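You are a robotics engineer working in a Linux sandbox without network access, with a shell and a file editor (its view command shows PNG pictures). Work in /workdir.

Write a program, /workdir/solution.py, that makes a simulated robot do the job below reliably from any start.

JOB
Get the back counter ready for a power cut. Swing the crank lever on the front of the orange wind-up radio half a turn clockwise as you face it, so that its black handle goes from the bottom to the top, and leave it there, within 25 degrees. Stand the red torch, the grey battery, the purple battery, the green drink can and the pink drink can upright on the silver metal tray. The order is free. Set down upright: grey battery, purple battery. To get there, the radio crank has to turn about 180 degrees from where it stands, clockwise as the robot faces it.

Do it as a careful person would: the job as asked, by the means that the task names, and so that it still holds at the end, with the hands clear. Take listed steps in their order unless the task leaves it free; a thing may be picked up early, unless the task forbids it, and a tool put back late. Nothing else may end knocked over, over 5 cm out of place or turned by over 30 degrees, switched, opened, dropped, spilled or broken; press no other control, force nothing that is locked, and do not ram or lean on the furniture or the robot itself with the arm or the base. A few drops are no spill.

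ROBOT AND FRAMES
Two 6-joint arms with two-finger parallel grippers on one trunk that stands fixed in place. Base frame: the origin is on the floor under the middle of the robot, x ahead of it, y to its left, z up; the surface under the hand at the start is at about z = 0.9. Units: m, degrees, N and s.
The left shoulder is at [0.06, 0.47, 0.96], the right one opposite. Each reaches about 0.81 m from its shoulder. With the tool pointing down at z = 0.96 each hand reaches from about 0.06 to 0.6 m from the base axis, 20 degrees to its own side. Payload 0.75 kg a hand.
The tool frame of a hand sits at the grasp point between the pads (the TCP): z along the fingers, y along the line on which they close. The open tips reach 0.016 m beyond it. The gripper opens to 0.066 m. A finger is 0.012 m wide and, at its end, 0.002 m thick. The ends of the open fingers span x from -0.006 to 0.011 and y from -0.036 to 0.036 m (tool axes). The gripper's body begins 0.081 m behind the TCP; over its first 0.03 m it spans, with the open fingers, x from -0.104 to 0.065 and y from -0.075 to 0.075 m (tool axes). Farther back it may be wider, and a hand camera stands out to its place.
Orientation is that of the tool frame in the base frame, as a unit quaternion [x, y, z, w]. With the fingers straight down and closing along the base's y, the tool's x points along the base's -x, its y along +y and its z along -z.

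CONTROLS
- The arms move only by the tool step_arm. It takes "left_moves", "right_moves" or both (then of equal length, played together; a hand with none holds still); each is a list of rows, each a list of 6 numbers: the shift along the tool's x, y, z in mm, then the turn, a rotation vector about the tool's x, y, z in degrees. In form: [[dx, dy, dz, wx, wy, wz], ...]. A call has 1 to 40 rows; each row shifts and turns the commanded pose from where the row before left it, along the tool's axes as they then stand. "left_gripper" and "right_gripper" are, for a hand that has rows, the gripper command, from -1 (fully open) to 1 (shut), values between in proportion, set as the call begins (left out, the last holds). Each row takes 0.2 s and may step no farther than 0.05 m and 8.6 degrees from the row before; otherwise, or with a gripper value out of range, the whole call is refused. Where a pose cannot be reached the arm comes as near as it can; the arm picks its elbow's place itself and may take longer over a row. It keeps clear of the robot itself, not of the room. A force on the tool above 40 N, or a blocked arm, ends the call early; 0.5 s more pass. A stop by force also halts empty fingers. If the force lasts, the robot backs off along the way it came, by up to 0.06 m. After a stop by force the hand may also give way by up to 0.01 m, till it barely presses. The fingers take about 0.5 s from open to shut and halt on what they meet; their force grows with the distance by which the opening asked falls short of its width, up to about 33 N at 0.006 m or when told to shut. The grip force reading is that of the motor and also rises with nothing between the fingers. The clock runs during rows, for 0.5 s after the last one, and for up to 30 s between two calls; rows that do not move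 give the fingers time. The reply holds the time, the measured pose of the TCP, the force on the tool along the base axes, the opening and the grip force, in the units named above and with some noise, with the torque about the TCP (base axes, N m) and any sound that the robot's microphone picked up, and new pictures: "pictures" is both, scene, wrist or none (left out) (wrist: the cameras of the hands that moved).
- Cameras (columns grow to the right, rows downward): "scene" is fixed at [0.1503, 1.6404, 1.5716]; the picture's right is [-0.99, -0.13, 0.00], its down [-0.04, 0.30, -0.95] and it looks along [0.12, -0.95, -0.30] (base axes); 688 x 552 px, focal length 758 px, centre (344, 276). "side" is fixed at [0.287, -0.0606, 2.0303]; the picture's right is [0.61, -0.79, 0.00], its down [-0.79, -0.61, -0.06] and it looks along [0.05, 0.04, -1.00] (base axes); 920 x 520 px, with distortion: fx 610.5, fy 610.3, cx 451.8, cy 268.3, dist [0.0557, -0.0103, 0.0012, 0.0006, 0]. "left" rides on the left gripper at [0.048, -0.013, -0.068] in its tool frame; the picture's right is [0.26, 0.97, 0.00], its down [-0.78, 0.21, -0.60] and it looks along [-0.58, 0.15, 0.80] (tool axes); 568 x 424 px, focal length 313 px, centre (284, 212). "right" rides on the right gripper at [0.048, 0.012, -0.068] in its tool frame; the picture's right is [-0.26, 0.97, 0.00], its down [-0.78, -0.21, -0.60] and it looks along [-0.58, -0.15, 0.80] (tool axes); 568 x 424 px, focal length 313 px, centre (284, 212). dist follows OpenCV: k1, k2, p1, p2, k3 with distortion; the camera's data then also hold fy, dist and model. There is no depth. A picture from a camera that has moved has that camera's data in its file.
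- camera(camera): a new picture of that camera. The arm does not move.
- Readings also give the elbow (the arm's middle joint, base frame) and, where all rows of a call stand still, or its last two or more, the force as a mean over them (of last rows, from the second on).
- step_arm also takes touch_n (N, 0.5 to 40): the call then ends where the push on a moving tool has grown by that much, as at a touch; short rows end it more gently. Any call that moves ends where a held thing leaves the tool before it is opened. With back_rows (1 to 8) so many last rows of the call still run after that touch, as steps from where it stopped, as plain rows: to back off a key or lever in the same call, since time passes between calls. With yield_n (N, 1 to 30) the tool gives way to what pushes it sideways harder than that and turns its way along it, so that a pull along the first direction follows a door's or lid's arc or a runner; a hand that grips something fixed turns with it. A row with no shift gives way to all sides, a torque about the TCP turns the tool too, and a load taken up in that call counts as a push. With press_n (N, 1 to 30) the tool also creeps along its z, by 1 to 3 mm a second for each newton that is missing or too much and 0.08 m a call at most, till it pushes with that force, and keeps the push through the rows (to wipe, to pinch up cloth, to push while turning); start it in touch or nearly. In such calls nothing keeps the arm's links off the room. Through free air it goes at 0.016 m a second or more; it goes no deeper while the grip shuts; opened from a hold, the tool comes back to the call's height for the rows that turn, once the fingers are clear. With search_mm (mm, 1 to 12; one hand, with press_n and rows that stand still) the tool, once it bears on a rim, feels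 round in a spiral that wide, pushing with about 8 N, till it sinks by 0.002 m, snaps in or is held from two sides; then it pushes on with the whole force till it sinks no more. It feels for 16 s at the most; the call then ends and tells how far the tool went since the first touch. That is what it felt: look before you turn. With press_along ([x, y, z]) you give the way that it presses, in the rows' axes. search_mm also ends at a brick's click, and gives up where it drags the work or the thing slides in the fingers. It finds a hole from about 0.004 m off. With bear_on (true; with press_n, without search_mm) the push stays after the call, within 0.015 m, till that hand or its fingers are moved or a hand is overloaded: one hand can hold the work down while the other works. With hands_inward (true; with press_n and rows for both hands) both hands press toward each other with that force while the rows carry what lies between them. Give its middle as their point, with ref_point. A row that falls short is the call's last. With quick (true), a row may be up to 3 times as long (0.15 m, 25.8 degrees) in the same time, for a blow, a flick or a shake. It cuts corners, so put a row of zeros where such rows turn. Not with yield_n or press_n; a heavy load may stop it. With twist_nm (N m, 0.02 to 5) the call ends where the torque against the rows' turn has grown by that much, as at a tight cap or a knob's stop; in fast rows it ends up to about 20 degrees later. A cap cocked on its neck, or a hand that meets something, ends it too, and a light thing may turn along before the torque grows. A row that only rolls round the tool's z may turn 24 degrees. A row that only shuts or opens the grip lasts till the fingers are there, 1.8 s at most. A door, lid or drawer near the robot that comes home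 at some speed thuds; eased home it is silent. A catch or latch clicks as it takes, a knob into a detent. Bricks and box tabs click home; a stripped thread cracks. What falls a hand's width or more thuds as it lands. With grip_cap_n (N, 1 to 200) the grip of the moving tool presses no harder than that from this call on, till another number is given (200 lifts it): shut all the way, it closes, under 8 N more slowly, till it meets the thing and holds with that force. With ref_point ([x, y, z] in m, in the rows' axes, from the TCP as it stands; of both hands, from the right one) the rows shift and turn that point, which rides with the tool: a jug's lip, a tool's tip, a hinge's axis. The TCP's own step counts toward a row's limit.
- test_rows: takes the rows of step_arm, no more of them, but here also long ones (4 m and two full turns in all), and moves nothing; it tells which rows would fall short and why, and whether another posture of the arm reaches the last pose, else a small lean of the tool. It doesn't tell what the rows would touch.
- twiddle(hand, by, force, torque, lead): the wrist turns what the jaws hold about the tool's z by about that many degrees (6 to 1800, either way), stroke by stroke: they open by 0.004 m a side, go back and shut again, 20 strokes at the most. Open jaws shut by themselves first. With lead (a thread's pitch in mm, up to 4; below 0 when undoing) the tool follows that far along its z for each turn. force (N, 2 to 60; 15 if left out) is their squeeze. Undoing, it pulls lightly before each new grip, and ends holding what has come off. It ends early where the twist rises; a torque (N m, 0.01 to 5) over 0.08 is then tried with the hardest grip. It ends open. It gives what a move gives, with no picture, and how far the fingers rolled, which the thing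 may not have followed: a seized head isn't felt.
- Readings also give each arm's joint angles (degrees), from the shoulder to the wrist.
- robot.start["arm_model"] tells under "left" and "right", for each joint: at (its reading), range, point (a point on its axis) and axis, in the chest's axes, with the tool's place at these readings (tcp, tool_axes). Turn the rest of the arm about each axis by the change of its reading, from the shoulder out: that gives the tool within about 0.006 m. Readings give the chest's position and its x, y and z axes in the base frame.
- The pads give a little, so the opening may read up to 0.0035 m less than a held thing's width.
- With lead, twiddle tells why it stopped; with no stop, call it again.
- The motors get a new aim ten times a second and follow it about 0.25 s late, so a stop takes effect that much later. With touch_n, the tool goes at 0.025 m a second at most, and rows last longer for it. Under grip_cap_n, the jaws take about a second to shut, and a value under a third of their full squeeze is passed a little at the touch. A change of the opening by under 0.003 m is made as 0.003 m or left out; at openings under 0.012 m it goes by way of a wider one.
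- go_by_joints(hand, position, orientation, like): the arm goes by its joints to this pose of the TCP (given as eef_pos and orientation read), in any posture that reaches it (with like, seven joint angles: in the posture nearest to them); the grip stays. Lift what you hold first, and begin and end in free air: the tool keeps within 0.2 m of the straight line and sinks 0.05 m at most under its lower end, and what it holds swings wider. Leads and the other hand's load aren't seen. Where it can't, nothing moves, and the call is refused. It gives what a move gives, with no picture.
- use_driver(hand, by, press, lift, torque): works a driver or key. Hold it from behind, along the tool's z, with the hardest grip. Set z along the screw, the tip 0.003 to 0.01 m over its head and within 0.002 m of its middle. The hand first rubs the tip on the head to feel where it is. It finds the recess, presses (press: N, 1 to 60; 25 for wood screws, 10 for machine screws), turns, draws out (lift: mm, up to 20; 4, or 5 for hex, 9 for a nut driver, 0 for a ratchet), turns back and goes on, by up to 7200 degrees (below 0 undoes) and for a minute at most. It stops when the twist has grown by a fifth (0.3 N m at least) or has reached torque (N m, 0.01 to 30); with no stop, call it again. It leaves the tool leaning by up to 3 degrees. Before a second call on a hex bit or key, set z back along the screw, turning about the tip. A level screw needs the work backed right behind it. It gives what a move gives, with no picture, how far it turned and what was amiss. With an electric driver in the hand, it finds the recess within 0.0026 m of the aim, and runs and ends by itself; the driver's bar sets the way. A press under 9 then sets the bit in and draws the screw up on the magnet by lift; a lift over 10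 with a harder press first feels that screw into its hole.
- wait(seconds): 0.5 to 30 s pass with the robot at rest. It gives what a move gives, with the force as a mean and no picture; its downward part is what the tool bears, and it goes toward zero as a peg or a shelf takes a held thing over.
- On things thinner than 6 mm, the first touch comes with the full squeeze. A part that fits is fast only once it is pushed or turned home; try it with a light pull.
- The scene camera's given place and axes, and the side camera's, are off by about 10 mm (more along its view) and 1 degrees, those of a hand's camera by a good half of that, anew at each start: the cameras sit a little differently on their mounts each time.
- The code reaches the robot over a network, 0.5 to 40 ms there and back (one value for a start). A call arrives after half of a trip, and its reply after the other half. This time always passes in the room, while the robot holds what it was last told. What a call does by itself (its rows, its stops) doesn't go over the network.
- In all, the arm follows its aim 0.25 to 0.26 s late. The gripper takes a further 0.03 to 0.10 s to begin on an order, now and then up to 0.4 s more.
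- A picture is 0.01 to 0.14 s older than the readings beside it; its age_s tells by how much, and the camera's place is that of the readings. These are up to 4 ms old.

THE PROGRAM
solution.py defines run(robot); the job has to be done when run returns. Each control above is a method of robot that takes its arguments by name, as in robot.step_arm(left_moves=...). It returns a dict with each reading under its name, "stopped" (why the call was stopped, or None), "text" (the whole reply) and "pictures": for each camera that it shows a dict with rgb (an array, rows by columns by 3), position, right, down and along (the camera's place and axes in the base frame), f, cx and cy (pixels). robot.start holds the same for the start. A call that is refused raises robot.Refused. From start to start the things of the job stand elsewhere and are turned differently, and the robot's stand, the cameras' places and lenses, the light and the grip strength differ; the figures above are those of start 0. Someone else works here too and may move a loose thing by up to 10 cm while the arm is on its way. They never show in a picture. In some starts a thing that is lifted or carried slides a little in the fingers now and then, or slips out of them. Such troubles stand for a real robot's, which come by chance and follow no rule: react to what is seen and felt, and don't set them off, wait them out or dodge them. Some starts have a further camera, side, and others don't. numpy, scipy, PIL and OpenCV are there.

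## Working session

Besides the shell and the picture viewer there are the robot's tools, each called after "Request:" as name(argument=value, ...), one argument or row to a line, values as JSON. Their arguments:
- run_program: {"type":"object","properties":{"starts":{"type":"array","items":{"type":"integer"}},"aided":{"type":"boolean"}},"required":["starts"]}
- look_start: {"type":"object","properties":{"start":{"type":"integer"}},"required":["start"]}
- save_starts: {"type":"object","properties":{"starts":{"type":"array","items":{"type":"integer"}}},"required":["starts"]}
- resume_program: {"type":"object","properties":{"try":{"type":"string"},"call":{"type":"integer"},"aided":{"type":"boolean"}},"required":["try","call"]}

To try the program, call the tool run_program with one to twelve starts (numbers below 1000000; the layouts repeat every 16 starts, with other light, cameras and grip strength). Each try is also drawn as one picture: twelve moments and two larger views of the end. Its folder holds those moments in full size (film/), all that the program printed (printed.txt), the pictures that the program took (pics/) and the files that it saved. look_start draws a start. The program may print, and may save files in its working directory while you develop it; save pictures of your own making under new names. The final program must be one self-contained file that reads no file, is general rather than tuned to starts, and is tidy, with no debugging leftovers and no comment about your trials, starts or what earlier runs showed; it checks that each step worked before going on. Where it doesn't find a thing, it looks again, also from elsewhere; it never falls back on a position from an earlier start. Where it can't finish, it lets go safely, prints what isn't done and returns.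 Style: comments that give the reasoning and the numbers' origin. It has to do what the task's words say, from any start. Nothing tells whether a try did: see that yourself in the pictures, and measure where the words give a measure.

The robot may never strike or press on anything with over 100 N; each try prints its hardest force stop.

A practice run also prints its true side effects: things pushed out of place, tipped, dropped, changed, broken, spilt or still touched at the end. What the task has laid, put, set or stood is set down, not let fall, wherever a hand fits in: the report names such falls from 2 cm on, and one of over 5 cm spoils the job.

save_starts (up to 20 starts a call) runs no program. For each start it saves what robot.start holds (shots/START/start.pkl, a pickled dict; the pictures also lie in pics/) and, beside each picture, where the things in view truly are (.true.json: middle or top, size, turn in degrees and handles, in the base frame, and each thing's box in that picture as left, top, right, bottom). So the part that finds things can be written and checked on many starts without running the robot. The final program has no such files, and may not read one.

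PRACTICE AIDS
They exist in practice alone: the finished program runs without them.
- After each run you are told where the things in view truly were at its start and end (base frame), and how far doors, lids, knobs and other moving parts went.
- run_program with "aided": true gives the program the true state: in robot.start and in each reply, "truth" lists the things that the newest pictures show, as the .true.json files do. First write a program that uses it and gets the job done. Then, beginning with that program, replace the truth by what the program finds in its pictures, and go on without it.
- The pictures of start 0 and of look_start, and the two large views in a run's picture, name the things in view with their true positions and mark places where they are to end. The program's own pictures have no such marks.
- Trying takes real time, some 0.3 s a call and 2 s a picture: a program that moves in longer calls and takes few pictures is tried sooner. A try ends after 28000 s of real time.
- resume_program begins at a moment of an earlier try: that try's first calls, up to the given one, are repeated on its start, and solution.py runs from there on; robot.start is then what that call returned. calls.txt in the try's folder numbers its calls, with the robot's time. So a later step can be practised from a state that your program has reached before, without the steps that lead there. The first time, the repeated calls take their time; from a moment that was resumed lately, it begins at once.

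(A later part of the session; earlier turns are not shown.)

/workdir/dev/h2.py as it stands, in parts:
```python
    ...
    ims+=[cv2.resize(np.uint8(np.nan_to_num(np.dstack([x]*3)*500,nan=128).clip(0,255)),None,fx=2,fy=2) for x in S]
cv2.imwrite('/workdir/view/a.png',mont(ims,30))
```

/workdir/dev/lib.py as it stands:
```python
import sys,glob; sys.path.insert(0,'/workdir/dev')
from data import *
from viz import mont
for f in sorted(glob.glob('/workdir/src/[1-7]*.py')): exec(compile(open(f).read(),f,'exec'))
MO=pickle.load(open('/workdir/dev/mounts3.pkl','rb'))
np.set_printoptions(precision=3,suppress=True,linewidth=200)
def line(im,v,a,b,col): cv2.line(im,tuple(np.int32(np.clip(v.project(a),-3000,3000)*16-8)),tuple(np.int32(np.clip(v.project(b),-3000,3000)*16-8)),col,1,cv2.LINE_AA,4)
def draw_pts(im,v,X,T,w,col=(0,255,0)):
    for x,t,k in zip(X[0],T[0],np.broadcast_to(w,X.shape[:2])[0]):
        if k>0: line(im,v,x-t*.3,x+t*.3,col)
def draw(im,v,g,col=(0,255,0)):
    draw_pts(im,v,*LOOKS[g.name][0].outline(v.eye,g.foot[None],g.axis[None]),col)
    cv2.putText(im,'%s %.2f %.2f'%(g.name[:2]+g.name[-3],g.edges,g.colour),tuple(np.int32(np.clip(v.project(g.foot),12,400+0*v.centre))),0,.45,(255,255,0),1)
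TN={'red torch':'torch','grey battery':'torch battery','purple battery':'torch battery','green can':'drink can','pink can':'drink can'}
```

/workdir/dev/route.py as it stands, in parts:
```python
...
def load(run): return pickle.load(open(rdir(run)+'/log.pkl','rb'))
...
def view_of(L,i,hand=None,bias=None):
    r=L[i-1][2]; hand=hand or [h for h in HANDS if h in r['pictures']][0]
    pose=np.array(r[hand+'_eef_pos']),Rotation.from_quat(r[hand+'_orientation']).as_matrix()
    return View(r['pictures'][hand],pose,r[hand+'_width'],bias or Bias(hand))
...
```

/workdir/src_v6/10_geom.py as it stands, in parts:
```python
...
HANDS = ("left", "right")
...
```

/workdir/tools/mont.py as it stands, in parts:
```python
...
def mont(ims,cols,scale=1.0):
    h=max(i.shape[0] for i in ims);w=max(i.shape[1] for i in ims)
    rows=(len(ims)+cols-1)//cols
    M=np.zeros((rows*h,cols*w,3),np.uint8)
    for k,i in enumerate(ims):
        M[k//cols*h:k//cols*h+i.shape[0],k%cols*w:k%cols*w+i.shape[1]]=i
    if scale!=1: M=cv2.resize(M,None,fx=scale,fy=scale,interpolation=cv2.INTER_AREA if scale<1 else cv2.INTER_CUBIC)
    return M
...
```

```bash
cd /workdir; sed -n '1,75p' runs/027_start55/trace.txt | cut -c1-180; grep -E "PLAN|contact|box tray|SETBACK" runs/027_start55/trace.txt | cut -c1-220 | tail -42
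```

```text
[2]    l <genexpr>/sweep_views t4 (184 320 1273.5) lag (0.3 -2.6 -2.4) r0.6 F -0,-3,-6 w65.9 g0 off (-4.4 2.9 3.5)
[3]    l <genexpr>/sweep_views t6 (236 389 1273.6) lag (0.6 0.9 -2.1) r0.4 F 3,-3,4 w65.9 g0 off (-5.7 3.8 3.6)
[4]    l <genexpr>/sweep_views t8 (253 472 1273.6) lag (-0.0 2.3 -2.1) r0.5 F 3,-2,-0 w65.9 g0 off (-6.9 2.3 3.6)
[5]    r <genexpr>/sweep_views t12 (186 -325 1275.2) lag (1.7 -2.6 -0.7) r0.4 F -1,2,-12 w65.9 g0 off (-3.0 -8.1 5.2)
[6]    r <genexpr>/sweep_views t14 (234 -393 1275.5) lag (-1.3 -4.9 -0.2) r0.9 F 4,2,7 w65.9 g0 off (-7.6 -7.8 5.5)
[7]    r <genexpr>/sweep_views t16 (251 -476 1274.0) lag (-1.7 -6.3 -1.7) r1.1 F 2,2,8 w65.9 g0 off (-8.6 -6.3 4.0)
[7] radio 0.26 -1 (823.3 149.2 985.0) handle (750.9 143.1 922.4) 0.0 (77.9 3.1 -12.6) tilt [ 1.7 -2.  -0.1] bias [0. 0. 0.]
[7] radio 0.28 1 (810.0 161.8 985.0) handle (729.7 134.1 924.7) 0.0 (56.7 -5.9 -10.3) tilt [ 1.6 -1.4  2. ] bias [0. 0. 0.]
[7] radio 0.24 -11 (791.5 109.5 985.0) handle (712.3 117.5 916.0) 0.0 (39.3 -22.5 -19.0) tilt [ 0.6 -1.9 -2.6] bias [0. 0. 0.]
[7] radio 0.38 -2 (723.5 137.0 985.0) handle (672.2 138.3 960.0) 0.0 (-0.8 -1.7 25.0) tilt [-3.6 -0.3  2.1] bias [0. 0. 0.]
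[8]    l <genexpr>/sweep_views t23 (155 302 1274.2) lag (-2.5 0.0 -0.6) r0.7 F 3,-2,6 w65.9 g0 off (-5.2 4.7 4.2)
[9]    l <genexpr>/sweep_views t25 (213 355 1273.9) lag (-2.0 2.2 -0.9) r0.2 F -4,0,-12 w65.9 g0 off (-6.3 5.5 3.9)
[10]    l <genexpr>/sweep_views t27 (248 432 1275.0) lag (-2.7 2.0 0.2) r0.5 F -7,-1,-16 w65.9 g0 off (-7.9 3.1 5.0)
[11]    r <genexpr>/sweep_views t31 (157 -304 1274.3) lag (-0.7 -2.0 -0.5) r0.6 F 2,1,-3 w65.9 g0 off (-3.4 -6.7 4.3)
[12]    r <genexpr>/sweep_views t33 (214 -356 1274.5) lag (-1.8 -3.1 -0.3) r0.6 F -1,1,0 w65.9 g0 off (-6.1 -6.4 4.5)
[13]    r <genexpr>/sweep_views t35 (248 -433 1274.3) lag (-2.4 -3.8 -0.5) r1.3 F -0,2,-0 w65.9 g0 off (-7.6 -4.9 4.3)
[13] radio 0.21 -22 (761.1 323.8 985.0) handle (711.5 321.3 960.4) 0.0 (38.5 181.3 25.4) tilt [ 2.5  1.  -3.8] bias [0. 0. 0.]
[13] radio 0.06 105 (627.7 188.0 985.0) handle (574.1 229.7 1023.5) 0.0 (-98.9 89.7 88.5) tilt [1.4 2.7 0. ] bias [0. 0. 0.]
[13] radio 0.09 -3 (544.6 -264.6 985.0) handle (465.7 -274.3 920.0) 0.0 (-207.3 -414.3 -15.0) tilt [ 0.7 -2.6  0.8] bias [0. 0. 0.]
[13] radio 0.42 -6 (733.7 148.8 985.0) handle (675.2 144.4 946.3) 0.0 (2.2 4.4 11.3) tilt [-3.6 -1.8  2.3] bias [0. 0. 0.]
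[13] SETBACK the radio or the tray isn't in sight
[14]    l <genexpr>/sweep_views t41 (185 323 1275.2) lag (-0.5 2.0 0.4) r0.4 F 1,2,-9 w65.9 g0 off (-4.0 6.1 5.2)
[15]    l <genexpr>/sweep_views t43 (234 387 1274.5) lag (-2.7 -0.9 -0.3) r0.3 F 0,-2,-4 w65.9 g0 off (-7.6 1.4 4.5)
[16]    l <genexpr>/sweep_views t46 (252 470 1275.0) lag (-2.9 -0.5 0.2) r0.6 F -4,-1,-11 w65.9 g0 off (-8.3 -0.5 5.0)
[17]    r <genexpr>/sweep_views t48 (183 -324 1276.0) lag (-2.0 -3.1 1.2) r0.9 F 1,-0,0 w65.9 g0 off (-5.5 -7.2 6.0)
[18]    r <genexpr>/sweep_views t50 (234 -393 1276.0) lag (-2.9 -5.0 1.2) r0.8 F -0,2,-2 w65.9 g0 off (-7.8 -7.3 6.0)
[19]    r <genexpr>/sweep_views t53 (252 -475 1275.1) lag (-2.7 -4.8 0.3) r1.2 F -2,1,-4 w65.9 g0 off (-8.1 -4.8 5.1)
[19] radio 0.58 1 (744.9 126.3 985.0) handle (708.8 147.3 961.5) 0.0 (35.8 7.3 26.5) tilt [ 1.5  1.9 -3.7] bias [0. 0. 0.]
[19] radio 0.27 3 (830.2 173.4 985.0) handle (740.4 129.9 919.1) 0.0 (67.4 -10.1 -15.9) tilt [ 2.5 -2.4  3.1] bias [0. 0. 0.]
[19] radio 0.16 107 (565.7 -462.6 985.0) handle (488.2 -394.6 989.8) 0.0 (-184.8 -534.6 54.8) tilt [-3.6 -2.3 -0.5] bias [0. 0. 0.]
[19] radio 0.40 -2 (724.3 133.0 985.0) handle (671.0 139.3 959.0) 0.0 (-2.0 -0.7 24.0) tilt [-3.9 -0.3  1.8] bias [0. 0. 0.]
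[19] see red torch 1.17 seen 0.78 rng 0.64 at (365.7 -112.9) err (6.3 -24.1) tilt 0 axis [0.9 0.7] bias [0.9 2.5 4.1]
[19] see grey battery 1.03 seen 1.00 rng 0.51 at (445.4 -278.4) err (-3.4 -1.6) tilt 0 axis [-1.8 -3.5] bias [-2.6  1.7 -2.1]
[19] see purple battery 0.95 seen 1.00 rng 0.64 at (567.3 -133.5) err (5.5 -7.3) tilt 0 axis [ 0.5 -4. ] bias [-2.6  1.7 -2.1]
[19] see green can 0.86 seen 1.00 rng 0.54 at (577.4 521.2) err (6.6 -0.3) tilt 0 axis [-1.1  1.2] bias [0.9 2.5 4.1]
[19] see pink can 1.00 seen 1.00 rng 0.51 at (549.3 423.5) err (-2.3 -5.2) tilt 0 axis [-1.6  0.9] bias [0.9 2.5 4.1]
[19] box tray 2.51 [0.554 0.097 1.588] (-0.2 -3.9) 0.0
[19] box basket 2.93 [ 0.631 -0.507 -0.032]
[19] box cash box 0.48 [0.79  0.941 0.483]
[20]    r park/travel t71 (190 -324 1272.8) lag (-2.3 -6.1 2.4) r1.0 F -3,-5,-18 w65.9 g0 off (-1.2 -4.9 2.8)
[21]    l view_tray/travel t77 (399 216 1181.8) lag (0.4 2.0 2.4) r0.2 F -16,13,-18 w65.9 g0 off (1.5 1.1 1.8)
[22]    l view_tray/look t78 (399 216 1181.8) lag (0.4 2.0 2.4) r0.2 F -16,13,-18 w65.9 g0
[23]    l park/travel t82 (219 350 1270.8) lag (-1.7 2.2 0.6) r0.7 F -4,5,-17 w65.9 g0 off (-0.2 1.0 0.8)
[24]    r view_tray/travel t86 (335 -152 1182.4) lag (-4.2 -1.9 4.5) r0.9 F -12,-14,-19 w65.9 g0 off (-2.7 -0.2 2.4)
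[25]    r view_tray/look t86 (335 -152 1182.4) lag (-4.2 -1.9 4.5) r0.9 F -14,-15,-20 w65.9 g0
[25] see red torch 0.86 seen 1.00 rng 0.29 at (356.4 -105.7) err (-1.5 4.2) tilt 0 axis [ 0. -1.] bias [-2.3  1.8 -2.8]
[25] see grey battery 1.04 seen 0.75 rng 0.36 at (436.2 -273.9) err (-9.8 7.1) tilt 0 axis [-0.2  0.5] bias [-2.3  1.8 -2.8]
[25] see purple battery 1.16 seen 0.76 rng 0.42 at (551.7 -131.3) err (-7.5 2.5) tilt 0 axis [-1.6  0.3] bias [-2.3  1.8 -2.8]
[25] box tray 0.98 [0.554 0.097 1.575] (-0.5 -3.9) -0.8
[25] box tray 0.98 [0.553 0.097 1.576] (-0.5 -3.7) -0.7
[25] PLAN ['crankl 1.48', 'red tol 0.12', 'purpler 0.26', 'grey br 0.44', 'pink cl 0.14', 'green l 0.36'] None None
[26]    r park/travel t97 (191 -322 1269.2) lag (-2.4 -5.3 -0.2) r1.0 F -5,-6,-18 w65.9 g0 off (-0.4 -2.9 -0.8)
[27]    l preview/travel t103 (548 227 1119.1) lag (-1.4 2.4 0.9) r0.2 F -19,10,-12 w65.9 g0 off (0.2 1.6 -0.9)
[28]    l preview/look t103 (548 227 1119.1) lag (-1.4 2.4 0.9) r0.2 F -18,10,-13 w65.9 g0
[28] radio 0.60 2 (739.4 130.0 985.0) handle (673.7 135.7 939.9) 0.0 (0.7 -4.3 4.9) tilt [-0.3 -0.6 -1.4] bias [0.9 2.5 4.1]
[28] PLAN ['crankl 1.34', 'red tol 0.12', 'purpler 0.26', 'grey br 0.44', 'pink cl 0.14', 'green l 0.36'] None None
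[29]    l swing_crank/fingers t109 (549 226 1119.0) lag (-1.3 2.2 0.8) r0.2 F -20,10,-12 w52.1 g0
[30]    l swing_crank/travel t112 (616 152 982.4) lag (0.8 3.6 1.9) r0.3 F -6,6,3 w52.1 g0 off (0.5 3.8 -3.6)
[31]    l swing_crank/look t113 (616 152 982.4) lag (0.8 3.6 1.9) r0.3 F -6,4,1 w52.1 g0
[31] radio 0.60 -1 (739.3 139.7 985.0) handle (674.8 139.3 939.7) 0.0 (1.8 -0.7 4.7) tilt [-0.3  1.8 -0.4] bias [0.8 2.4 4.7]
[32]    l swing_crank/take_handle t115 (627 154 988.3) lag (-2.4 0.3 0.1) r0.1 F -18,12,-4 w52.1 g0 off (-1.4 -0.4 -1.0)
[33]    l take_handle/look t116 (627 154 988.3) lag (-2.4 0.3 0.1) r0.1 F -19,12,-3 w52.1 g0
[33] radio 0.56 -1 (738.5 140.1 985.0) handle (673.9 139.4 939.9) 0.0 (0.9 -0.6 4.9) tilt [-0.1  1.6 -0.2] bias [0.6 2.5 4.7]
[34]    l swing_crank/take_handle t118 (642 148 961.4) lag (-4.5 0.4 -2.7) r0.7 F -17,10,-0 w52.1 g0 off (-3.5 -0.2 -3.8)
[35]    l settle/shift t119 (646 146 966.6) lag (-3.5 -0.9 -0.5) r0.2 F -20,12,-2 w52.1 g0 off (-2.6 -1.5 -1.7)
[36]    l take_handle/shift t121 (672 141 942.6) lag (-2.2 -0.5 -0.3) r0.2 F -18,12,-0 w52.1 g0 off (-1.4 -1.0 -1.7)
[37]    l take_handle/fingers t125 (672 142 941.9) lag (-2.3 0.3 -1.0) r0.6 F -18,11,1 w23.3 g7
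[38]    l swing_crank/wind t126 (671 146 937.9) lag (-2.8 -6.4 -10.1) r0.5 F 20,-16,2 w22.7 g8 ang -1 push 2 [-14.  50.   2.] q [44. 58.]
[39]    l swing_crank/wind t127 (671 151 937.8) lag (-4.0 -4.7 -19.3) r1.9 F 11,-10,-3 w22.3 g8 ang 4 push 3 [-11.  49.   6.] q [44. 58.]
[40]    l swing_crank/wind t128 (670 155 938.4) lag (-4.2 -6.5 -22.5) r2.1 F 4,-4,-6 w22.3 g7 ang 10 push 4 [-9. 49. 11.] q [44. 58.]
[41]    l swing_crank/wind t129 (671 157 938.2) lag (-4.6 -9.6 -25.5) r2.3 F 23,-19,-3 w22.1 g8 ang 13 push 5 [-7. 50. 14.] q [44. 58.]
[42]    l swing_crank/wind t130 (671 158 938.4) lag (-6.4 -12.4 -29.3) r2.6 F 6,-8,-6 w22.1 g7 ang 15 push 7 [-6. 50. 15.] q [44. 58.]
[43]    l swing_crank/wind t131 (671 160 939.2) lag (-7.1 -15.2 -32.1) r3.1 F 18,-19,-5 w21.8 g9 ang 17 push 9 [-5. 50. 17.] q [44. 58.]
[44]    l swing_crank/wind t132 (671 162 939.8) lag (-8.9 -18.1 -34.9) r3.5 F 1,-6,-9 w21.8 g9 ang 19 push 10 [-5. 51. 18.] q [44. 59.]
[45]    l swing_crank/wind t133 (672 164 940.6) lag (-9.8 -20.4 -38.4) r4.0 F 2,-9,-8 w21.8 g8 ang 21 push 12 [-4. 51. 20.] q [44. 59.]
[13] SETBACK the radio or the tray isn't in sight
[19] box tray 2.51 [0.554 0.097 1.588] (-0.2 -3.9) 0.0
[25] box tray 0.98 [0.554 0.097 1.575] (-0.5 -3.9) -0.8
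[25] box tray 0.98 [0.553 0.097 1.576] (-0.5 -3.7) -0.7
[25] PLAN ['crankl 1.48', 'red tol 0.12', 'purpler 0.26', 'grey br 0.44', 'pink cl 0.14', 'green l 0.36'] None None
[28] PLAN ['crankl 1.34', 'red tol 0.12', 'purpler 0.26', 'grey br 0.44', 'pink cl 0.14', 'green l 0.36'] None None
[98] PLAN ['red tol 0.12', 'purpler 0.26', 'grey br 0.44', 'pink cl 0.15', 'green l 0.36'] [  0.356  -0.106   1.035 -62.762  55.      0.   ] [  0.52    0.097   1.035 -23.996  55.      0.   ]
[100] PLAN ['red tol 0.11', 'pink cl 0.12', 'green l 0.35', 'purpler 0.32', 'grey br 0.27'] [  0.353  -0.113   1.035 -63.339  55.      0.   ] [  0.521   0.066   1.035 -26.258  55.      0.   ]
[116] box tray 0.54 [0.555 0.1   1.556] (0.8 -0.6) -1.9
[116] box tray 0.54 [0.556 0.101 1.551] (1.9 0.3) -2.1
[125] contact (0.1)
[130] PLAN ['purpler 0.32', 'grey br 0.27', 'pink cl 0.16', 'green l 0.26'] [ 0.556 -0.137  0.94  78.855 45.     0.   ] [ 0.587 -0.027  0.94  40.012 45.     0.   ]
[133] PLAN ['purpler 0.33', 'grey br 0.27', 'pink cl 0.16', 'green l 0.26'] [ 0.555 -0.136  0.94  79.002 45.     0.   ] [ 0.587 -0.027  0.94  40.012 45.     0.   ]
[150] box tray 0.52 [0.547 0.093 1.6  ] (-6.6 -8.2) 0.7
[150] box tray 0.55 [0.547 0.091 1.608] (-6.8 -10.2) 1.1
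[157] contact (1.1)
[162] PLAN ['grey br 0.26', 'pink cl 0.18', 'green l 0.26'] [ 0.436 -0.274  0.94  -2.471 35.     0.   ] [ 0.488 -0.028  0.94  45.909 35.     0.   ]
[164] PLAN ['grey br 0.26', 'pink cl 0.18', 'green l 0.26'] [ 0.438 -0.272  0.94  -2.358 35.     0.   ] [ 0.488 -0.028  0.94  45.909 35.     0.   ]
[180] box tray 0.51 [0.547 0.091 1.604] (-7.0 -9.7) 0.9
[180] box tray 0.53 [0.547 0.091 1.605] (-7.2 -10.0) 0.9
[187] contact (9.1)
[192] PLAN ['pink cl 0.42', 'green l 0.23'] [ 0.549  0.424  0.995 24.571 45.     0.   ] [  0.487   0.097   0.995 -26.108  45.      0.   ]
[195] PLAN ['pink cl 0.43', 'green l 0.23'] [ 0.554  0.425  0.995 24.774 45.     0.   ] [  0.487   0.097   0.995 -26.108  45.      0.   ]
[211] box tray 0.42 [0.541 0.103 1.599] (-13.1 1.6) 0.6
[211] box tray 0.48 [0.54  0.103 1.617] (-14.2 1.5) 1.6
[217] contact (7.4)
[222] PLAN ['green l 0.24'] [ 0.592  0.56   0.995  9.592 35.     0.   ] [  0.52    0.222   0.995 -43.326  35.      0.   ]
[224] PLAN ['green l 0.23'] [ 0.577  0.524  0.995  5.918 35.     0.   ] [  0.52    0.222   0.995 -43.326  35.      0.   ]
[240] box tray 0.48 [0.541 0.102 1.569] (-13.4 0.9) -1.1
[240] box tray 0.52 [0.54  0.102 1.573] (-13.7 0.7) -0.9
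[246] contact (4.8)
[256] box tray 0.76 [0.551 0.096 1.573] (-3.4 -4.7) -0.9
[256] box tray 0.78 [0.549 0.097 1.566] (-4.6 -4.5) -1.3
```

View /workdir/runs/027_start55/film.png

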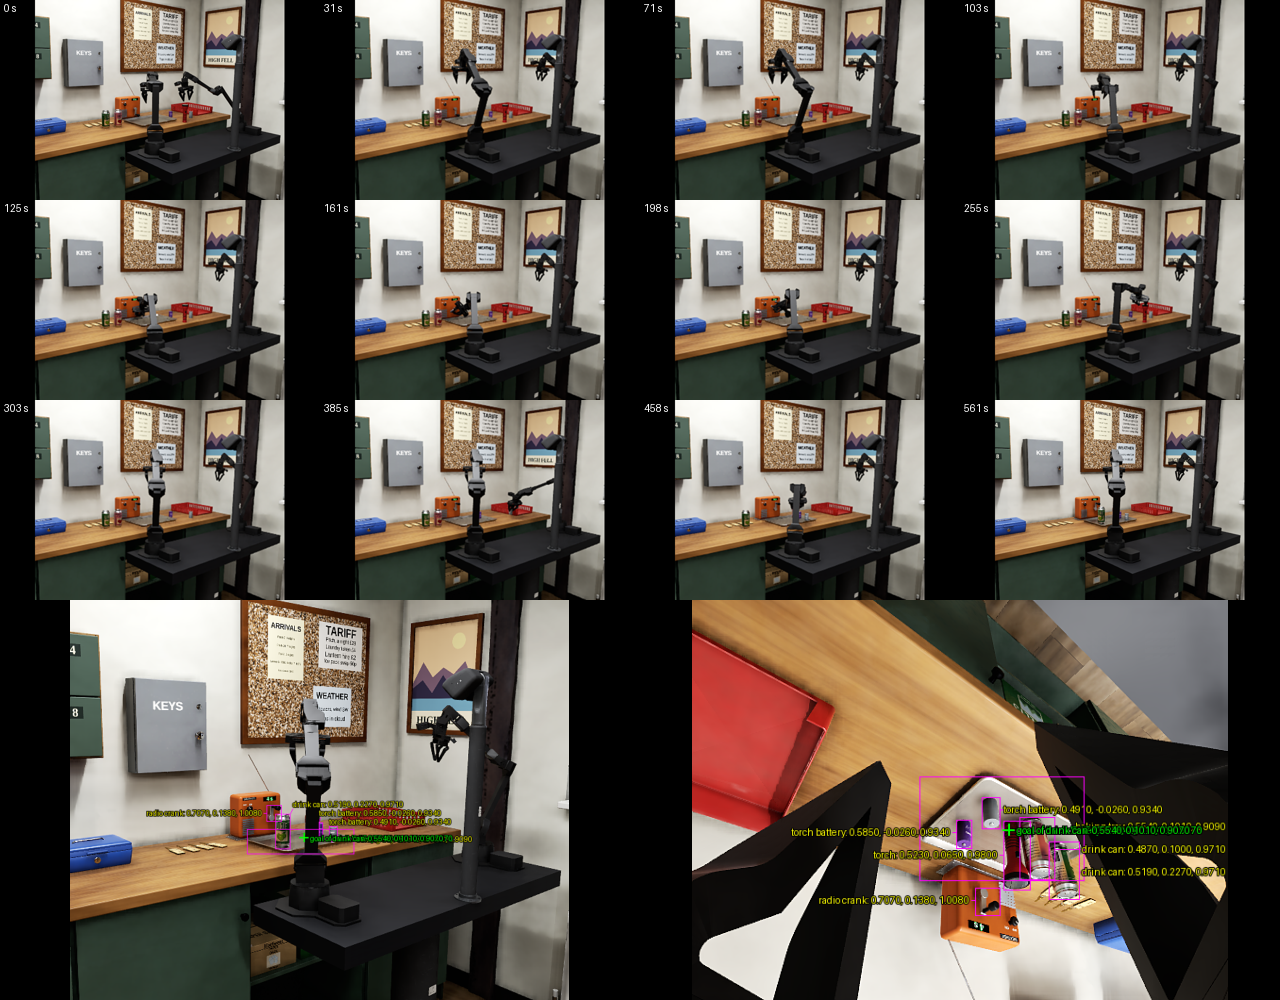

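```bash
cd /workdir && grep -n -B22 -A45 "held thing left" runs/027_start54/trace.txt | cut -c1-200 | head -90
```

```text
302-[205] PLAN ['pink cl 0.12'] [ 0.377  0.441  0.995 -5.248 35.     0.   ] [  0.331   0.152   0.995 -49.568  35.      0.   ]
303-[206]    r park/travel t430 (162 -302 1270.3) lag (-2.2 -3.5 -0.6) r0.8 F 1,-3,-15 w66.0 g0 off (-1.8 -2.9 0.3)
304-[207]    l preview/travel t437 (258 455 1117.9) lag (-1.0 3.1 -2.8) r1.1 F -7,-0,-9 w66.0 g0 off (0.6 3.0 -2.1)
305-[208]    l preview/look t437 (258 455 1117.9) lag (-1.0 3.1 -2.8) r1.1 F -8,-1,-10 w66.0 g0
306-[208] see pink can 1.22 seen 1.00 rng 0.28 at (379.2 441.7) err (6.5 0.7) tilt 0 axis [0.4 0.2] bias [0.  1.6 4.7]
307-[208] PLAN ['pink cl 0.12'] [ 0.379  0.442  0.995 -5.067 35.     0.   ] [  0.331   0.152   0.995 -49.568  35.      0.   ]
308-[209]    l move_thing/fingers t440 (258 455 1117.9) lag (-1.0 3.1 -2.8) r1.1 F -8,-2,-9 w66.0 g0
309-[210]    l hover/travel t442 (334 448 1062.5) lag (-0.2 2.6 0.8) r0.9 F -1,3,7 w66.0 g0 off (-0.8 2.6 -2.5)
310-[211]    l hover/look t443 (334 448 1062.5) lag (-0.2 2.6 0.8) r0.9 F -1,3,7 w66.0 g0
311-[211] see pink can 1.25 seen 0.75 rng 0.18 at (378.6 442.3) err (3.3 0.7) tilt 0 axis [0.2 0.1] bias [0.  1.5 4.7]
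312-[212]    l move_thing/hover t446 (377 445 1059.9) lag (-1.9 2.2 -4.7) r1.0 F -10,1,-6 w66.0 g0 off (-0.7 2.1 -2.8)
313-[213]    l settle/shift t446 (378 443 1059.9) lag (-1.6 2.4 -4.7) r1.1 F -9,3,-4 w66.0 g0 off (-0.5 2.3 -2.8)
314-[214]    l hover/look t447 (378 443 1059.9) lag (-1.6 2.4 -4.7) r1.1 F -8,2,-4 w66.0 g0
315-[214] hover check 0.91 seen 0.56 (-1.1 0.4)
316-[215]    l move_thing/pick t450 (377 442 997.4) lag (0.4 0.6 2.4) r1.0 F -1,2,7 w66.0 g0 off (-1.0 0.7 -0.3)
317-[216]    l pick/fingers t453 (378 442 996.6) lag (1.6 0.7 1.6) r1.0 F -2,2,5 w57.0 g19
318-[217]    l __init__/look t454 (378 442 996.6) lag (1.6 0.7 1.6) r1.0 F -3,2,5 w57.0 g20
319-[217] picked roll -4.8 floor (901.6) droop 0.73
320-[218]    l rise/shift t456 (378 442 1031.4) lag (-0.4 1.1 -16.4) r2.4 F 4,-2,-13 w57.0 g21 off (0.2 1.0 -1.3)
321-[219]    l lift/look t457 (378 442 1031.4) lag (-0.4 1.1 -16.4) r2.4 F 4,-2,-14 w57.0 g20
322-[219] in hand (985.4) true (972.0) tilt 1
323-[220]    l rise/shift t458 (379 442 1051.0) lag (0.9 1.1 -15.3) r2.4 F 4,-0,-14 w57.0 g21 off (0.7 1.1 -0.1)
324:[221] STOPPED in row 12 (left hand): the held thing left the tool; the commanded pose is now the measured one
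325-[222]    l bring/carry t462 (394 359 1054.8) lag (-0.2 0.0 -0.5) r0.2 F -1,-1,3 w0.0 g11
326:[222] SETBACK stopped in row 12 (left hand): the held thing left the tool; the commanded pose is now the measured one
327-[223]    l withdraw/fingers t464 (394 359 1054.6) lag (-0.2 0.1 -0.7) r0.3 F -2,1,3 w65.9 g0
328-[224]    l rise/shift t466 (392 360 1089.7) lag (-1.9 1.1 -5.6) r0.8 F -9,5,-8 w65.9 g0 off (-2.1 1.2 -0.5)
329-[225]    l look_for/travel t468 (266 400 1129.4) lag (2.1 -1.5 -4.4) r1.3 F 8,-5,7 w65.9 g0 off (-2.8 0.2 -0.6)
330-[226]    l look_for/look t469 (266 400 1129.4) lag (2.1 -1.5 -4.4) r1.3 F 9,-5,7 w65.9 g0
331-[226] see pink can 1.22 seen 1.00 rng 0.28 at (368.9 387.7) err (4.9 -1.3) tilt 0 axis [0.5 0.3] bias [0.  1.5 4.7]
332-[226] PLAN ['pink cl 0.10'] [  0.369   0.388   0.995 -14.913  35.      0.   ] [  0.331   0.152   0.995 -49.568  35.      0.   ]
333-[227]    l preview/travel t472 (250 418 1120.3) lag (2.2 -2.4 -3.1) r1.0 F 10,-3,8 w65.9 g0 off (-2.6 -1.1 0.3)
334-[228]    l preview/look t473 (250 418 1120.2) lag (2.2 -2.4 -3.2) r1.0 F 9,-3,7 w65.9 g0
335-[228] see pink can 1.21 seen 1.00 rng 0.28 at (369.3 387.9) err (5.8 -0.8) tilt 0 axis [0.4 0.4] bias [0.1 1.5 4.7]
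336-[228] PLAN ['pink cl 0.10'] [  0.369   0.388   0.995 -14.856  35.      0.   ] [  0.331   0.152   0.995 -49.568  35.      0.   ]
337-[229]    l move_thing/fingers t475 (250 418 1120.2) lag (2.2 -2.4 -3.2) r1.0 F 8,-2,8 w65.9 g0
338-[230]    l hover/travel t477 (323 401 1060.9) lag (-1.8 1.0 -1.5) r0.3 F -0,-1,8 w65.9 g0 off (-2.6 1.2 -4.1)
339-[231]    l hover/look t478 (323 401 1060.9) lag (-1.8 1.0 -1.5) r0.3 F -2,-3,7 w65.9 g0
340-[231] see pink can 1.19 seen 0.76 rng 0.18 at (368.0 387.9) err (3.3 -1.2) tilt 0 axis [0.3 0.4] bias [0.1 1.5 4.7]
341-[232]    l move_thing/hover t481 (363 388 1059.7) lag (-4.3 1.1 -6.6) r1.1 F -10,2,-5 w65.9 g0 off (-3.6 0.9 -3.4)
342-[233]    l settle/shift t482 (367 388 1059.8) lag (-3.7 1.4 -6.5) r1.0 F -11,3,-6 w65.9 g0 off (-3.0 1.2 -3.3)
343-[234]    l hover/look t483 (367 388 1059.8) lag (-3.7 1.4 -6.5) r1.0 F -11,3,-5 w65.9 g0
344-[234] hover check 0.93 seen 0.55 (-2.2 -0.3)
345-[235]    l move_thing/pick t486 (367 388 998.0) lag (-1.6 0.4 1.3) r0.3 F -1,-2,8 w65.9 g0 off (-3.1 0.8 -0.1)
346-[236]    l pick/fingers t488 (367 388 997.2) lag (-1.0 0.4 0.5) r0.5 F 1,-3,8 w57.0 g20
347-[237]    l __init__/look t489 (367 388 997.2) lag (-1.0 0.4 0.5) r0.5 F 2,-2,9 w57.0 g20
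348-[237] picked roll -4.9 floor (902.2) droop 0.96
349-[238]    l rise/shift t491 (369 387 1032.3) lag (-1.1 0.2 -17.3) r2.9 F 4,-2,-13 w57.0 g20 off (-0.9 0.1 -0.8)
350-[239]    l lift/look t492 (369 387 1032.4) lag (-1.1 0.2 -17.2) r2.9 F 4,-2,-14 w57.0 g20
351-[239] in hand (1004.4) true (1002.0) tilt 0
352-[240]    l bring/carry t495 (370 324 1041.2) lag (-4.0 2.9 -9.1) r1.3 F -9,7,-6 w57.0 g20 off (-1.8 1.9 -1.3)
353-[241]    l lift/look t495 (370 324 1041.2) lag (-4.0 2.9 -9.1) r1.3 F -10,6,-7 w57.0 g20
354-[241] in hand (1013.2) true (1011.0) tilt 0
355-[242]    l bring/carry t501 (330 155 1030.2) lag (-2.5 4.9 -10.9) r1.8 F -8,11,-6 w57.0 g20 off (-0.8 2.9 -2.1)
356-[243]    l carry/look t502 (330 155 1030.2) lag (-2.5 4.9 -10.9) r1.8 F -8,11,-5 w57.0 g20
357-[243] in hand (1002.2) true (1000.0) tilt 1
358-[244]    r tray_has_moved/look t503 (161 -301 1270.4) lag (-2.6 -3.3 -0.5) r0.8 F -1,1,4 w66.0 g0
359-[244] box tray 0.49 [0.39  0.06  1.803] (2.9 -12.1) 0.3
360-[244] box tray 0.53 [0.394 0.057 1.765] (7.4 -15.5) -1.9
361-[244] carried at (32.7)
362-[245]    l set_down/shift t504 (330 154 1017.5) lag (-0.4 2.1 -4.3) r0.9 F 1,-0,5 w57.0 g20 off (-0.2 1.9 -0.0)
363-[246]    l set_down/shift t505 (330 154 1013.1) lag (-0.5 2.0 -4.7) r0.9 F 1,-0,4 w57.0 g20 off (-0.3 1.8 -0.4)
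364-[247]    l set_down/shift t506 (331 154 1009.1) lag (0.2 1.5 -4.7) r0.9 F 1,-0,5 w57.0 g20 off (0.4 1.3 -0.4)
365-[248]    l set_down/shift t507 (331 154 1005.0) lag (0.2 1.6 -4.8) r0.9 F 0,0,4 w57.0 g20 off (0.4 1.3 -0.5)
366-[249]    l set_down/shift t508 (330 154 1001.9) lag (-0.5 2.2 -3.8) r0.9 F 0,-1,5 w57.0 g20 off (-0.3 1.9 0.4)
367-[250]    l set_down/shift t509 (331 153 1001.6) lag (0.1 1.1 -0.1) r0.4 F 0,-1,10 w57.0 g19 off (0.4 0.8 4.1)
368-[251]    l set_down/shift t510 (332 152 1001.8) lag (1.3 -0.1 4.1) r0.6 F 0,-1,14 w57.0 g20 off (1.6 -0.4 8.3)
369-[251] contact (4.0)
370-[252]    l let_go/fingers t511 (331 152 997.6) lag (0.1 0.2 -0.1) r0.5 F 0,-0,6 w66.0 g0
371-[253]    l rise/shift t514 (329 154 1057.6) lag (-0.6 -0.1 -19.6) r2.7 F 2,-2,-9 w66.0 g0 off (-2.0 1.6 -4.5)
```

```bash
cd /workdir && grep -E "see red torch|see green|see pink" runs/027_start55/trace.txt | cut -c1-170; sed -n '/^\[19[5-9]\]/,/^\[222\]/p' runs/027_start55/trace.txt | cut -c1-170; export OMP_NUM_THREADS=1; cd dev; cat > v1.py <<'EOF'
from route import *
run=sys.argv[1]; L=load(run); ims=[]
for a in sys.argv[2:]:
    h={'l':'left','r':'right'}.get(a[-1]); i=int(a.rstrip('lr'))
    r=L[i-1][2]; h=h or [x for x in HANDS if x in r['pictures']][0]
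    im=r['pictures'][h]['rgb'].copy(); cv2.putText(im,a,(5,25),0,.9,(255,255,0),2); ims.append(im)
cv2.imwrite('/workdir/view/a.png',mont(ims,3,1 if len(ims)<7 else .8)[...,::-1])
EOF
python v1.py 027_start55 1l 2 3 1r 5 6 8 11 14
```

```text
[19] see red torch 1.17 seen 0.78 rng 0.64 at (365.7 -112.9) err (6.3 -24.1) tilt 0 axis [0.9 0.7] bias [0.9 2.5 4.1]
[19] see green can 0.86 seen 1.00 rng 0.54 at (577.4 521.2) err (6.6 -0.3) tilt 0 axis [-1.1  1.2] bias [0.9 2.5 4.1]
[19] see pink can 1.00 seen 1.00 rng 0.51 at (549.3 423.5) err (-2.3 -5.2) tilt 0 axis [-1.6  0.9] bias [0.9 2.5 4.1]
[25] see red torch 0.86 seen 1.00 rng 0.29 at (356.4 -105.7) err (-1.5 4.2) tilt 0 axis [ 0. -1.] bias [-2.3  1.8 -2.8]
[100] see red torch 1.18 seen 1.00 rng 0.27 at (352.7 -112.9) err (-2.8 -8.7) tilt 0 axis [0.8 0.6] bias [0.7 2.3 4.6]
[103] see red torch 1.07 seen 0.72 rng 0.21 at (353.0 -111.3) err (-0.7 -3.3) tilt 0 axis [0.  1.6] bias [0.7 2.4 4.6]
[130] see red torch 1.05 seen 0.61 rng 0.21 at (520.0 64.8) err (-2.5 -1.8) tilt 0 axis [-0.4  0.5] bias [0.7 2.5 4.7]
[136] see red torch 0.67 seen 0.96 rng 0.35 at (523.0 69.2) err (11.6 17.6) tilt 0 axis [ 0.2 -1. ] bias [-2.3  2.  -3.7]
[192] see red torch 0.81 seen 0.65 rng 0.32 at (588.5 139.8) err (66.5 72.8) tilt 0 axis [ 1.1 -2.2] bias [-2.3  2.2 -4.1]
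[195] see green can 0.98 seen 0.72 rng 0.31 at (575.2 521.1) err (2.6 -0.9) tilt 0 axis [-0.6  0.3] bias [0.8 2.5 4.7]
[195] see pink can 1.11 seen 1.00 rng 0.28 at (554.4 424.8) err (4.7 -1.9) tilt 0 axis [-0.   0.8] bias [0.8 2.5 4.7]
[198] see green can 0.78 seen 0.91 rng 0.28 at (592.5 560.0) err (20.5 38.0) tilt 0 axis [0.6 0. ] bias [0.8 2.5 4.6]
[198] see pink can 0.86 seen 0.63 rng 0.17 at (553.1 426.9) err (1.3 1.0) tilt 0 axis [ 0.7 -0.2] bias [0.8 2.5 4.6]
[222] see pink can 0.98 seen 0.64 rng 0.17 at (487.8 96.5) err (-0.7 -2.6) tilt 0 axis [-0.4  1.3] bias [0.8 2.6 4.7]
[224] see green can 1.03 seen 0.94 rng 0.26 at (577.1 523.6) err (5.1 1.6) tilt 0 axis [0.  0.7] bias [0.9 2.5 4.7]
[227] see green can 1.09 seen 0.75 rng 0.17 at (576.1 524.6) err (3.6 3.2) tilt 0 axis [0.6 0.8] bias [0.9 2.5 4.7]
[251] see green can 1.01 seen 0.73 rng 0.18 at (522.8 223.2) err (3.5 -3.7) tilt 0 axis [1.3 0. ] bias [0.9 2.5 4.7]
[251] see pink can 0.76 seen 0.60 rng 0.26 at (489.0 94.2) err (4.1 -10.0) tilt 0 axis [1. 0.] bias [0.9 2.5 4.7]
[256] see red torch 0.96 seen 1.00 rng 0.45 at (533.8 76.7) err (10.8 11.7) tilt 2 axis [ 2.6 -0.5] bias [-2.4  2.1 -3.9]
[256] see green can 0.86 seen 1.00 rng 0.32 at (521.8 222.4) err (0.6 -6.4) tilt 0 axis [0.  0.4] bias [0.9 2.5 4.7]
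[256] see pink can 0.77 seen 1.00 rng 0.34 at (488.7 96.4) err (1.4 -3.4) tilt 0 axis [0.5 1.4] bias [0.9 2.5 4.7]
[195]    l preview/look t426 (430 434 1117.9) lag (-2.4 -0.9 -1.0) r0.7 F -12,0,-10 w65.9 g0
[195] see green can 0.98 seen 0.72 rng 0.31 at (575.2 521.1) err (2.6 -0.9) tilt 0 axis [-0.6  0.3] bias [0.8 2.5 4.7]
[195] see pink can 1.11 seen 1.00 rng 0.28 at (554.4 424.8) err (4.7 -1.9) tilt 0 axis [-0.   0.8] bias [0.8 2.5 4.7]
[195] PLAN ['pink cl 0.43', 'green l 0.23'] [ 0.554  0.425  0.995 24.774 45.     0.   ] [  0.487   0.097   0.995 -26.108  45.      0.   ]
[196]    l move_thing/fingers t429 (430 434 1117.9) lag (-2.4 -0.9 -1.0) r0.7 F -11,2,-10 w65.9 g0
[197]    l hover/travel t432 (511 406 1065.1) lag (-0.1 0.8 5.4) r0.8 F 4,-0,7 w65.9 g0 off (-0.5 1.0 0.1)
[198]    l hover/look t433 (511 406 1064.4) lag (-0.4 0.6 4.7) r0.7 F 3,-2,8 w65.9 g0
[198] see green can 0.78 seen 0.91 rng 0.28 at (592.5 560.0) err (20.5 38.0) tilt 0 axis [0.6 0. ] bias [0.8 2.5 4.6]
[198] see pink can 0.86 seen 0.63 rng 0.17 at (553.1 426.9) err (1.3 1.0) tilt 0 axis [ 0.7 -0.2] bias [0.8 2.5 4.6]
[199]    l move_thing/hover t436 (550 428 1059.7) lag (-2.9 0.1 1.2) r0.6 F -13,2,-4 w65.9 g0 off (-1.2 -0.4 -0.0)
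[200]    l hover/look t437 (550 428 1059.7) lag (-2.9 0.1 1.2) r0.6 F -14,2,-4 w65.9 g0
[200] hover check 0.83 seen 0.45 (-1.5 -0.4)
[201]    l move_thing/pick t440 (552 428 995.3) lag (1.3 -0.0 6.2) r0.6 F 2,-1,6 w65.9 g0 off (0.1 0.3 0.6)
[202]    l pick/fingers t443 (552 429 994.8) lag (1.5 0.1 5.7) r0.7 F 2,-1,7 w56.9 g19
[203]    l __init__/look t443 (552 429 994.8) lag (1.5 0.1 5.7) r0.7 F 2,-0,7 w56.9 g18
[203] picked roll -7.8 floor (899.8) droop 0.39
[204]    l rise/shift t445 (552 428 1024.7) lag (0.2 0.2 -23.6) r2.8 F 2,-1,-14 w56.9 g19 off (0.8 0.2 -5.0)
[205]    l rise/shift t446 (553 428 1030.4) lag (1.2 -0.3 -23.0) r2.8 F 2,-1,-14 w56.9 g18 off (1.7 -0.3 -4.4)
[206]    l lift/look t447 (553 428 1030.4) lag (1.2 -0.3 -23.0) r2.8 F 0,-0,-14 w56.9 g18
[206] in hand (1002.4) true (1002.0) tilt 1
[207]    l bring/carry t450 (534 348 1051.1) lag (2.4 -0.1 -17.0) r2.3 F 15,-6,-2 w56.9 g19 off (0.3 0.8 -3.0)
[208]    l lift/look t451 (534 348 1051.1) lag (2.4 -0.1 -17.0) r2.3 F 15,-5,-3 w56.9 g18
[208] in hand (1023.2) true (1021.0) tilt 4
[209]    l bring/carry t458 (488 100 1030.2) lag (-1.0 5.2 -6.2) r1.3 F -12,14,-6 w56.9 g18 off (0.9 3.0 0.2)
[210]    l carry/look t459 (488 100 1030.2) lag (-1.0 5.2 -6.2) r1.3 F -13,12,-7 w56.9 g18
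[210] in hand (1002.2) true (999.0) tilt 2
[211]    r tray_has_moved/look t459 (190 -321 1268.6) lag (-3.2 -4.5 -0.7) r1.2 F -4,-4,-18 w54.2 g0
[211] box tray 0.42 [0.541 0.103 1.599] (-13.1 1.6) 0.6
[211] box tray 0.48 [0.54  0.103 1.617] (-14.2 1.5) 1.6
[211] carried at (35.1)
[212]    l set_down/shift t461 (488 98 1015.4) lag (0.4 1.6 0.9) r0.6 F 2,-1,4 w56.9 g18 off (0.7 1.0 2.4)
[213]    l set_down/shift t462 (488 97 1010.7) lag (-0.1 0.4 0.2) r0.6 F 2,-1,4 w56.9 g18 off (0.2 -0.2 1.7)
[214]    l set_down/shift t463 (487 97 1006.0) lag (-0.7 0.8 -0.5) r0.6 F 1,1,3 w56.9 g18 off (-0.4 0.2 1.0)
[215]    l set_down/shift t464 (487 96 1002.7) lag (-0.5 0.0 0.2) r0.4 F 2,-2,6 w56.9 g18 off (-0.2 -0.6 1.7)
[216]    l set_down/shift t464 (488 96 1002.6) lag (0.5 -0.5 4.1) r0.5 F 3,-4,9 w56.9 g18 off (0.8 -1.1 5.6)
[217]    l set_down/shift t465 (489 95 1002.8) lag (1.2 -1.0 8.4) r0.8 F 5,-6,11 w56.9 g18 off (1.5 -1.6 9.8)
[217] contact (7.4)
[218]    l let_go/fingers t467 (488 96 998.0) lag (0.0 -0.3 3.6) r0.6 F -2,3,2 w65.9 g0
[219]    l rise/shift t469 (487 97 1056.1) lag (0.7 -1.0 -20.2) r2.1 F 0,-0,-10 w65.9 g0 off (-0.3 -0.1 -6.0)
[220]    l rise/shift t471 (487 97 1066.5) lag (0.5 -1.3 -20.8) r2.0 F 0,-0,-9 w65.9 g0 off (-0.7 -0.2 -6.7)
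[221]    l move_thing/let_go t472 (443 122 1077.5) lag (4.7 0.2 -10.9) r1.4 F 13,-14,5 w65.9 g0 off (2.4 2.9 -2.7)
[222]    l let_go/look t473 (443 122 1077.5) lag (4.7 0.2 -10.9) r1.4 F 12,-13,5 w65.9 g0
```

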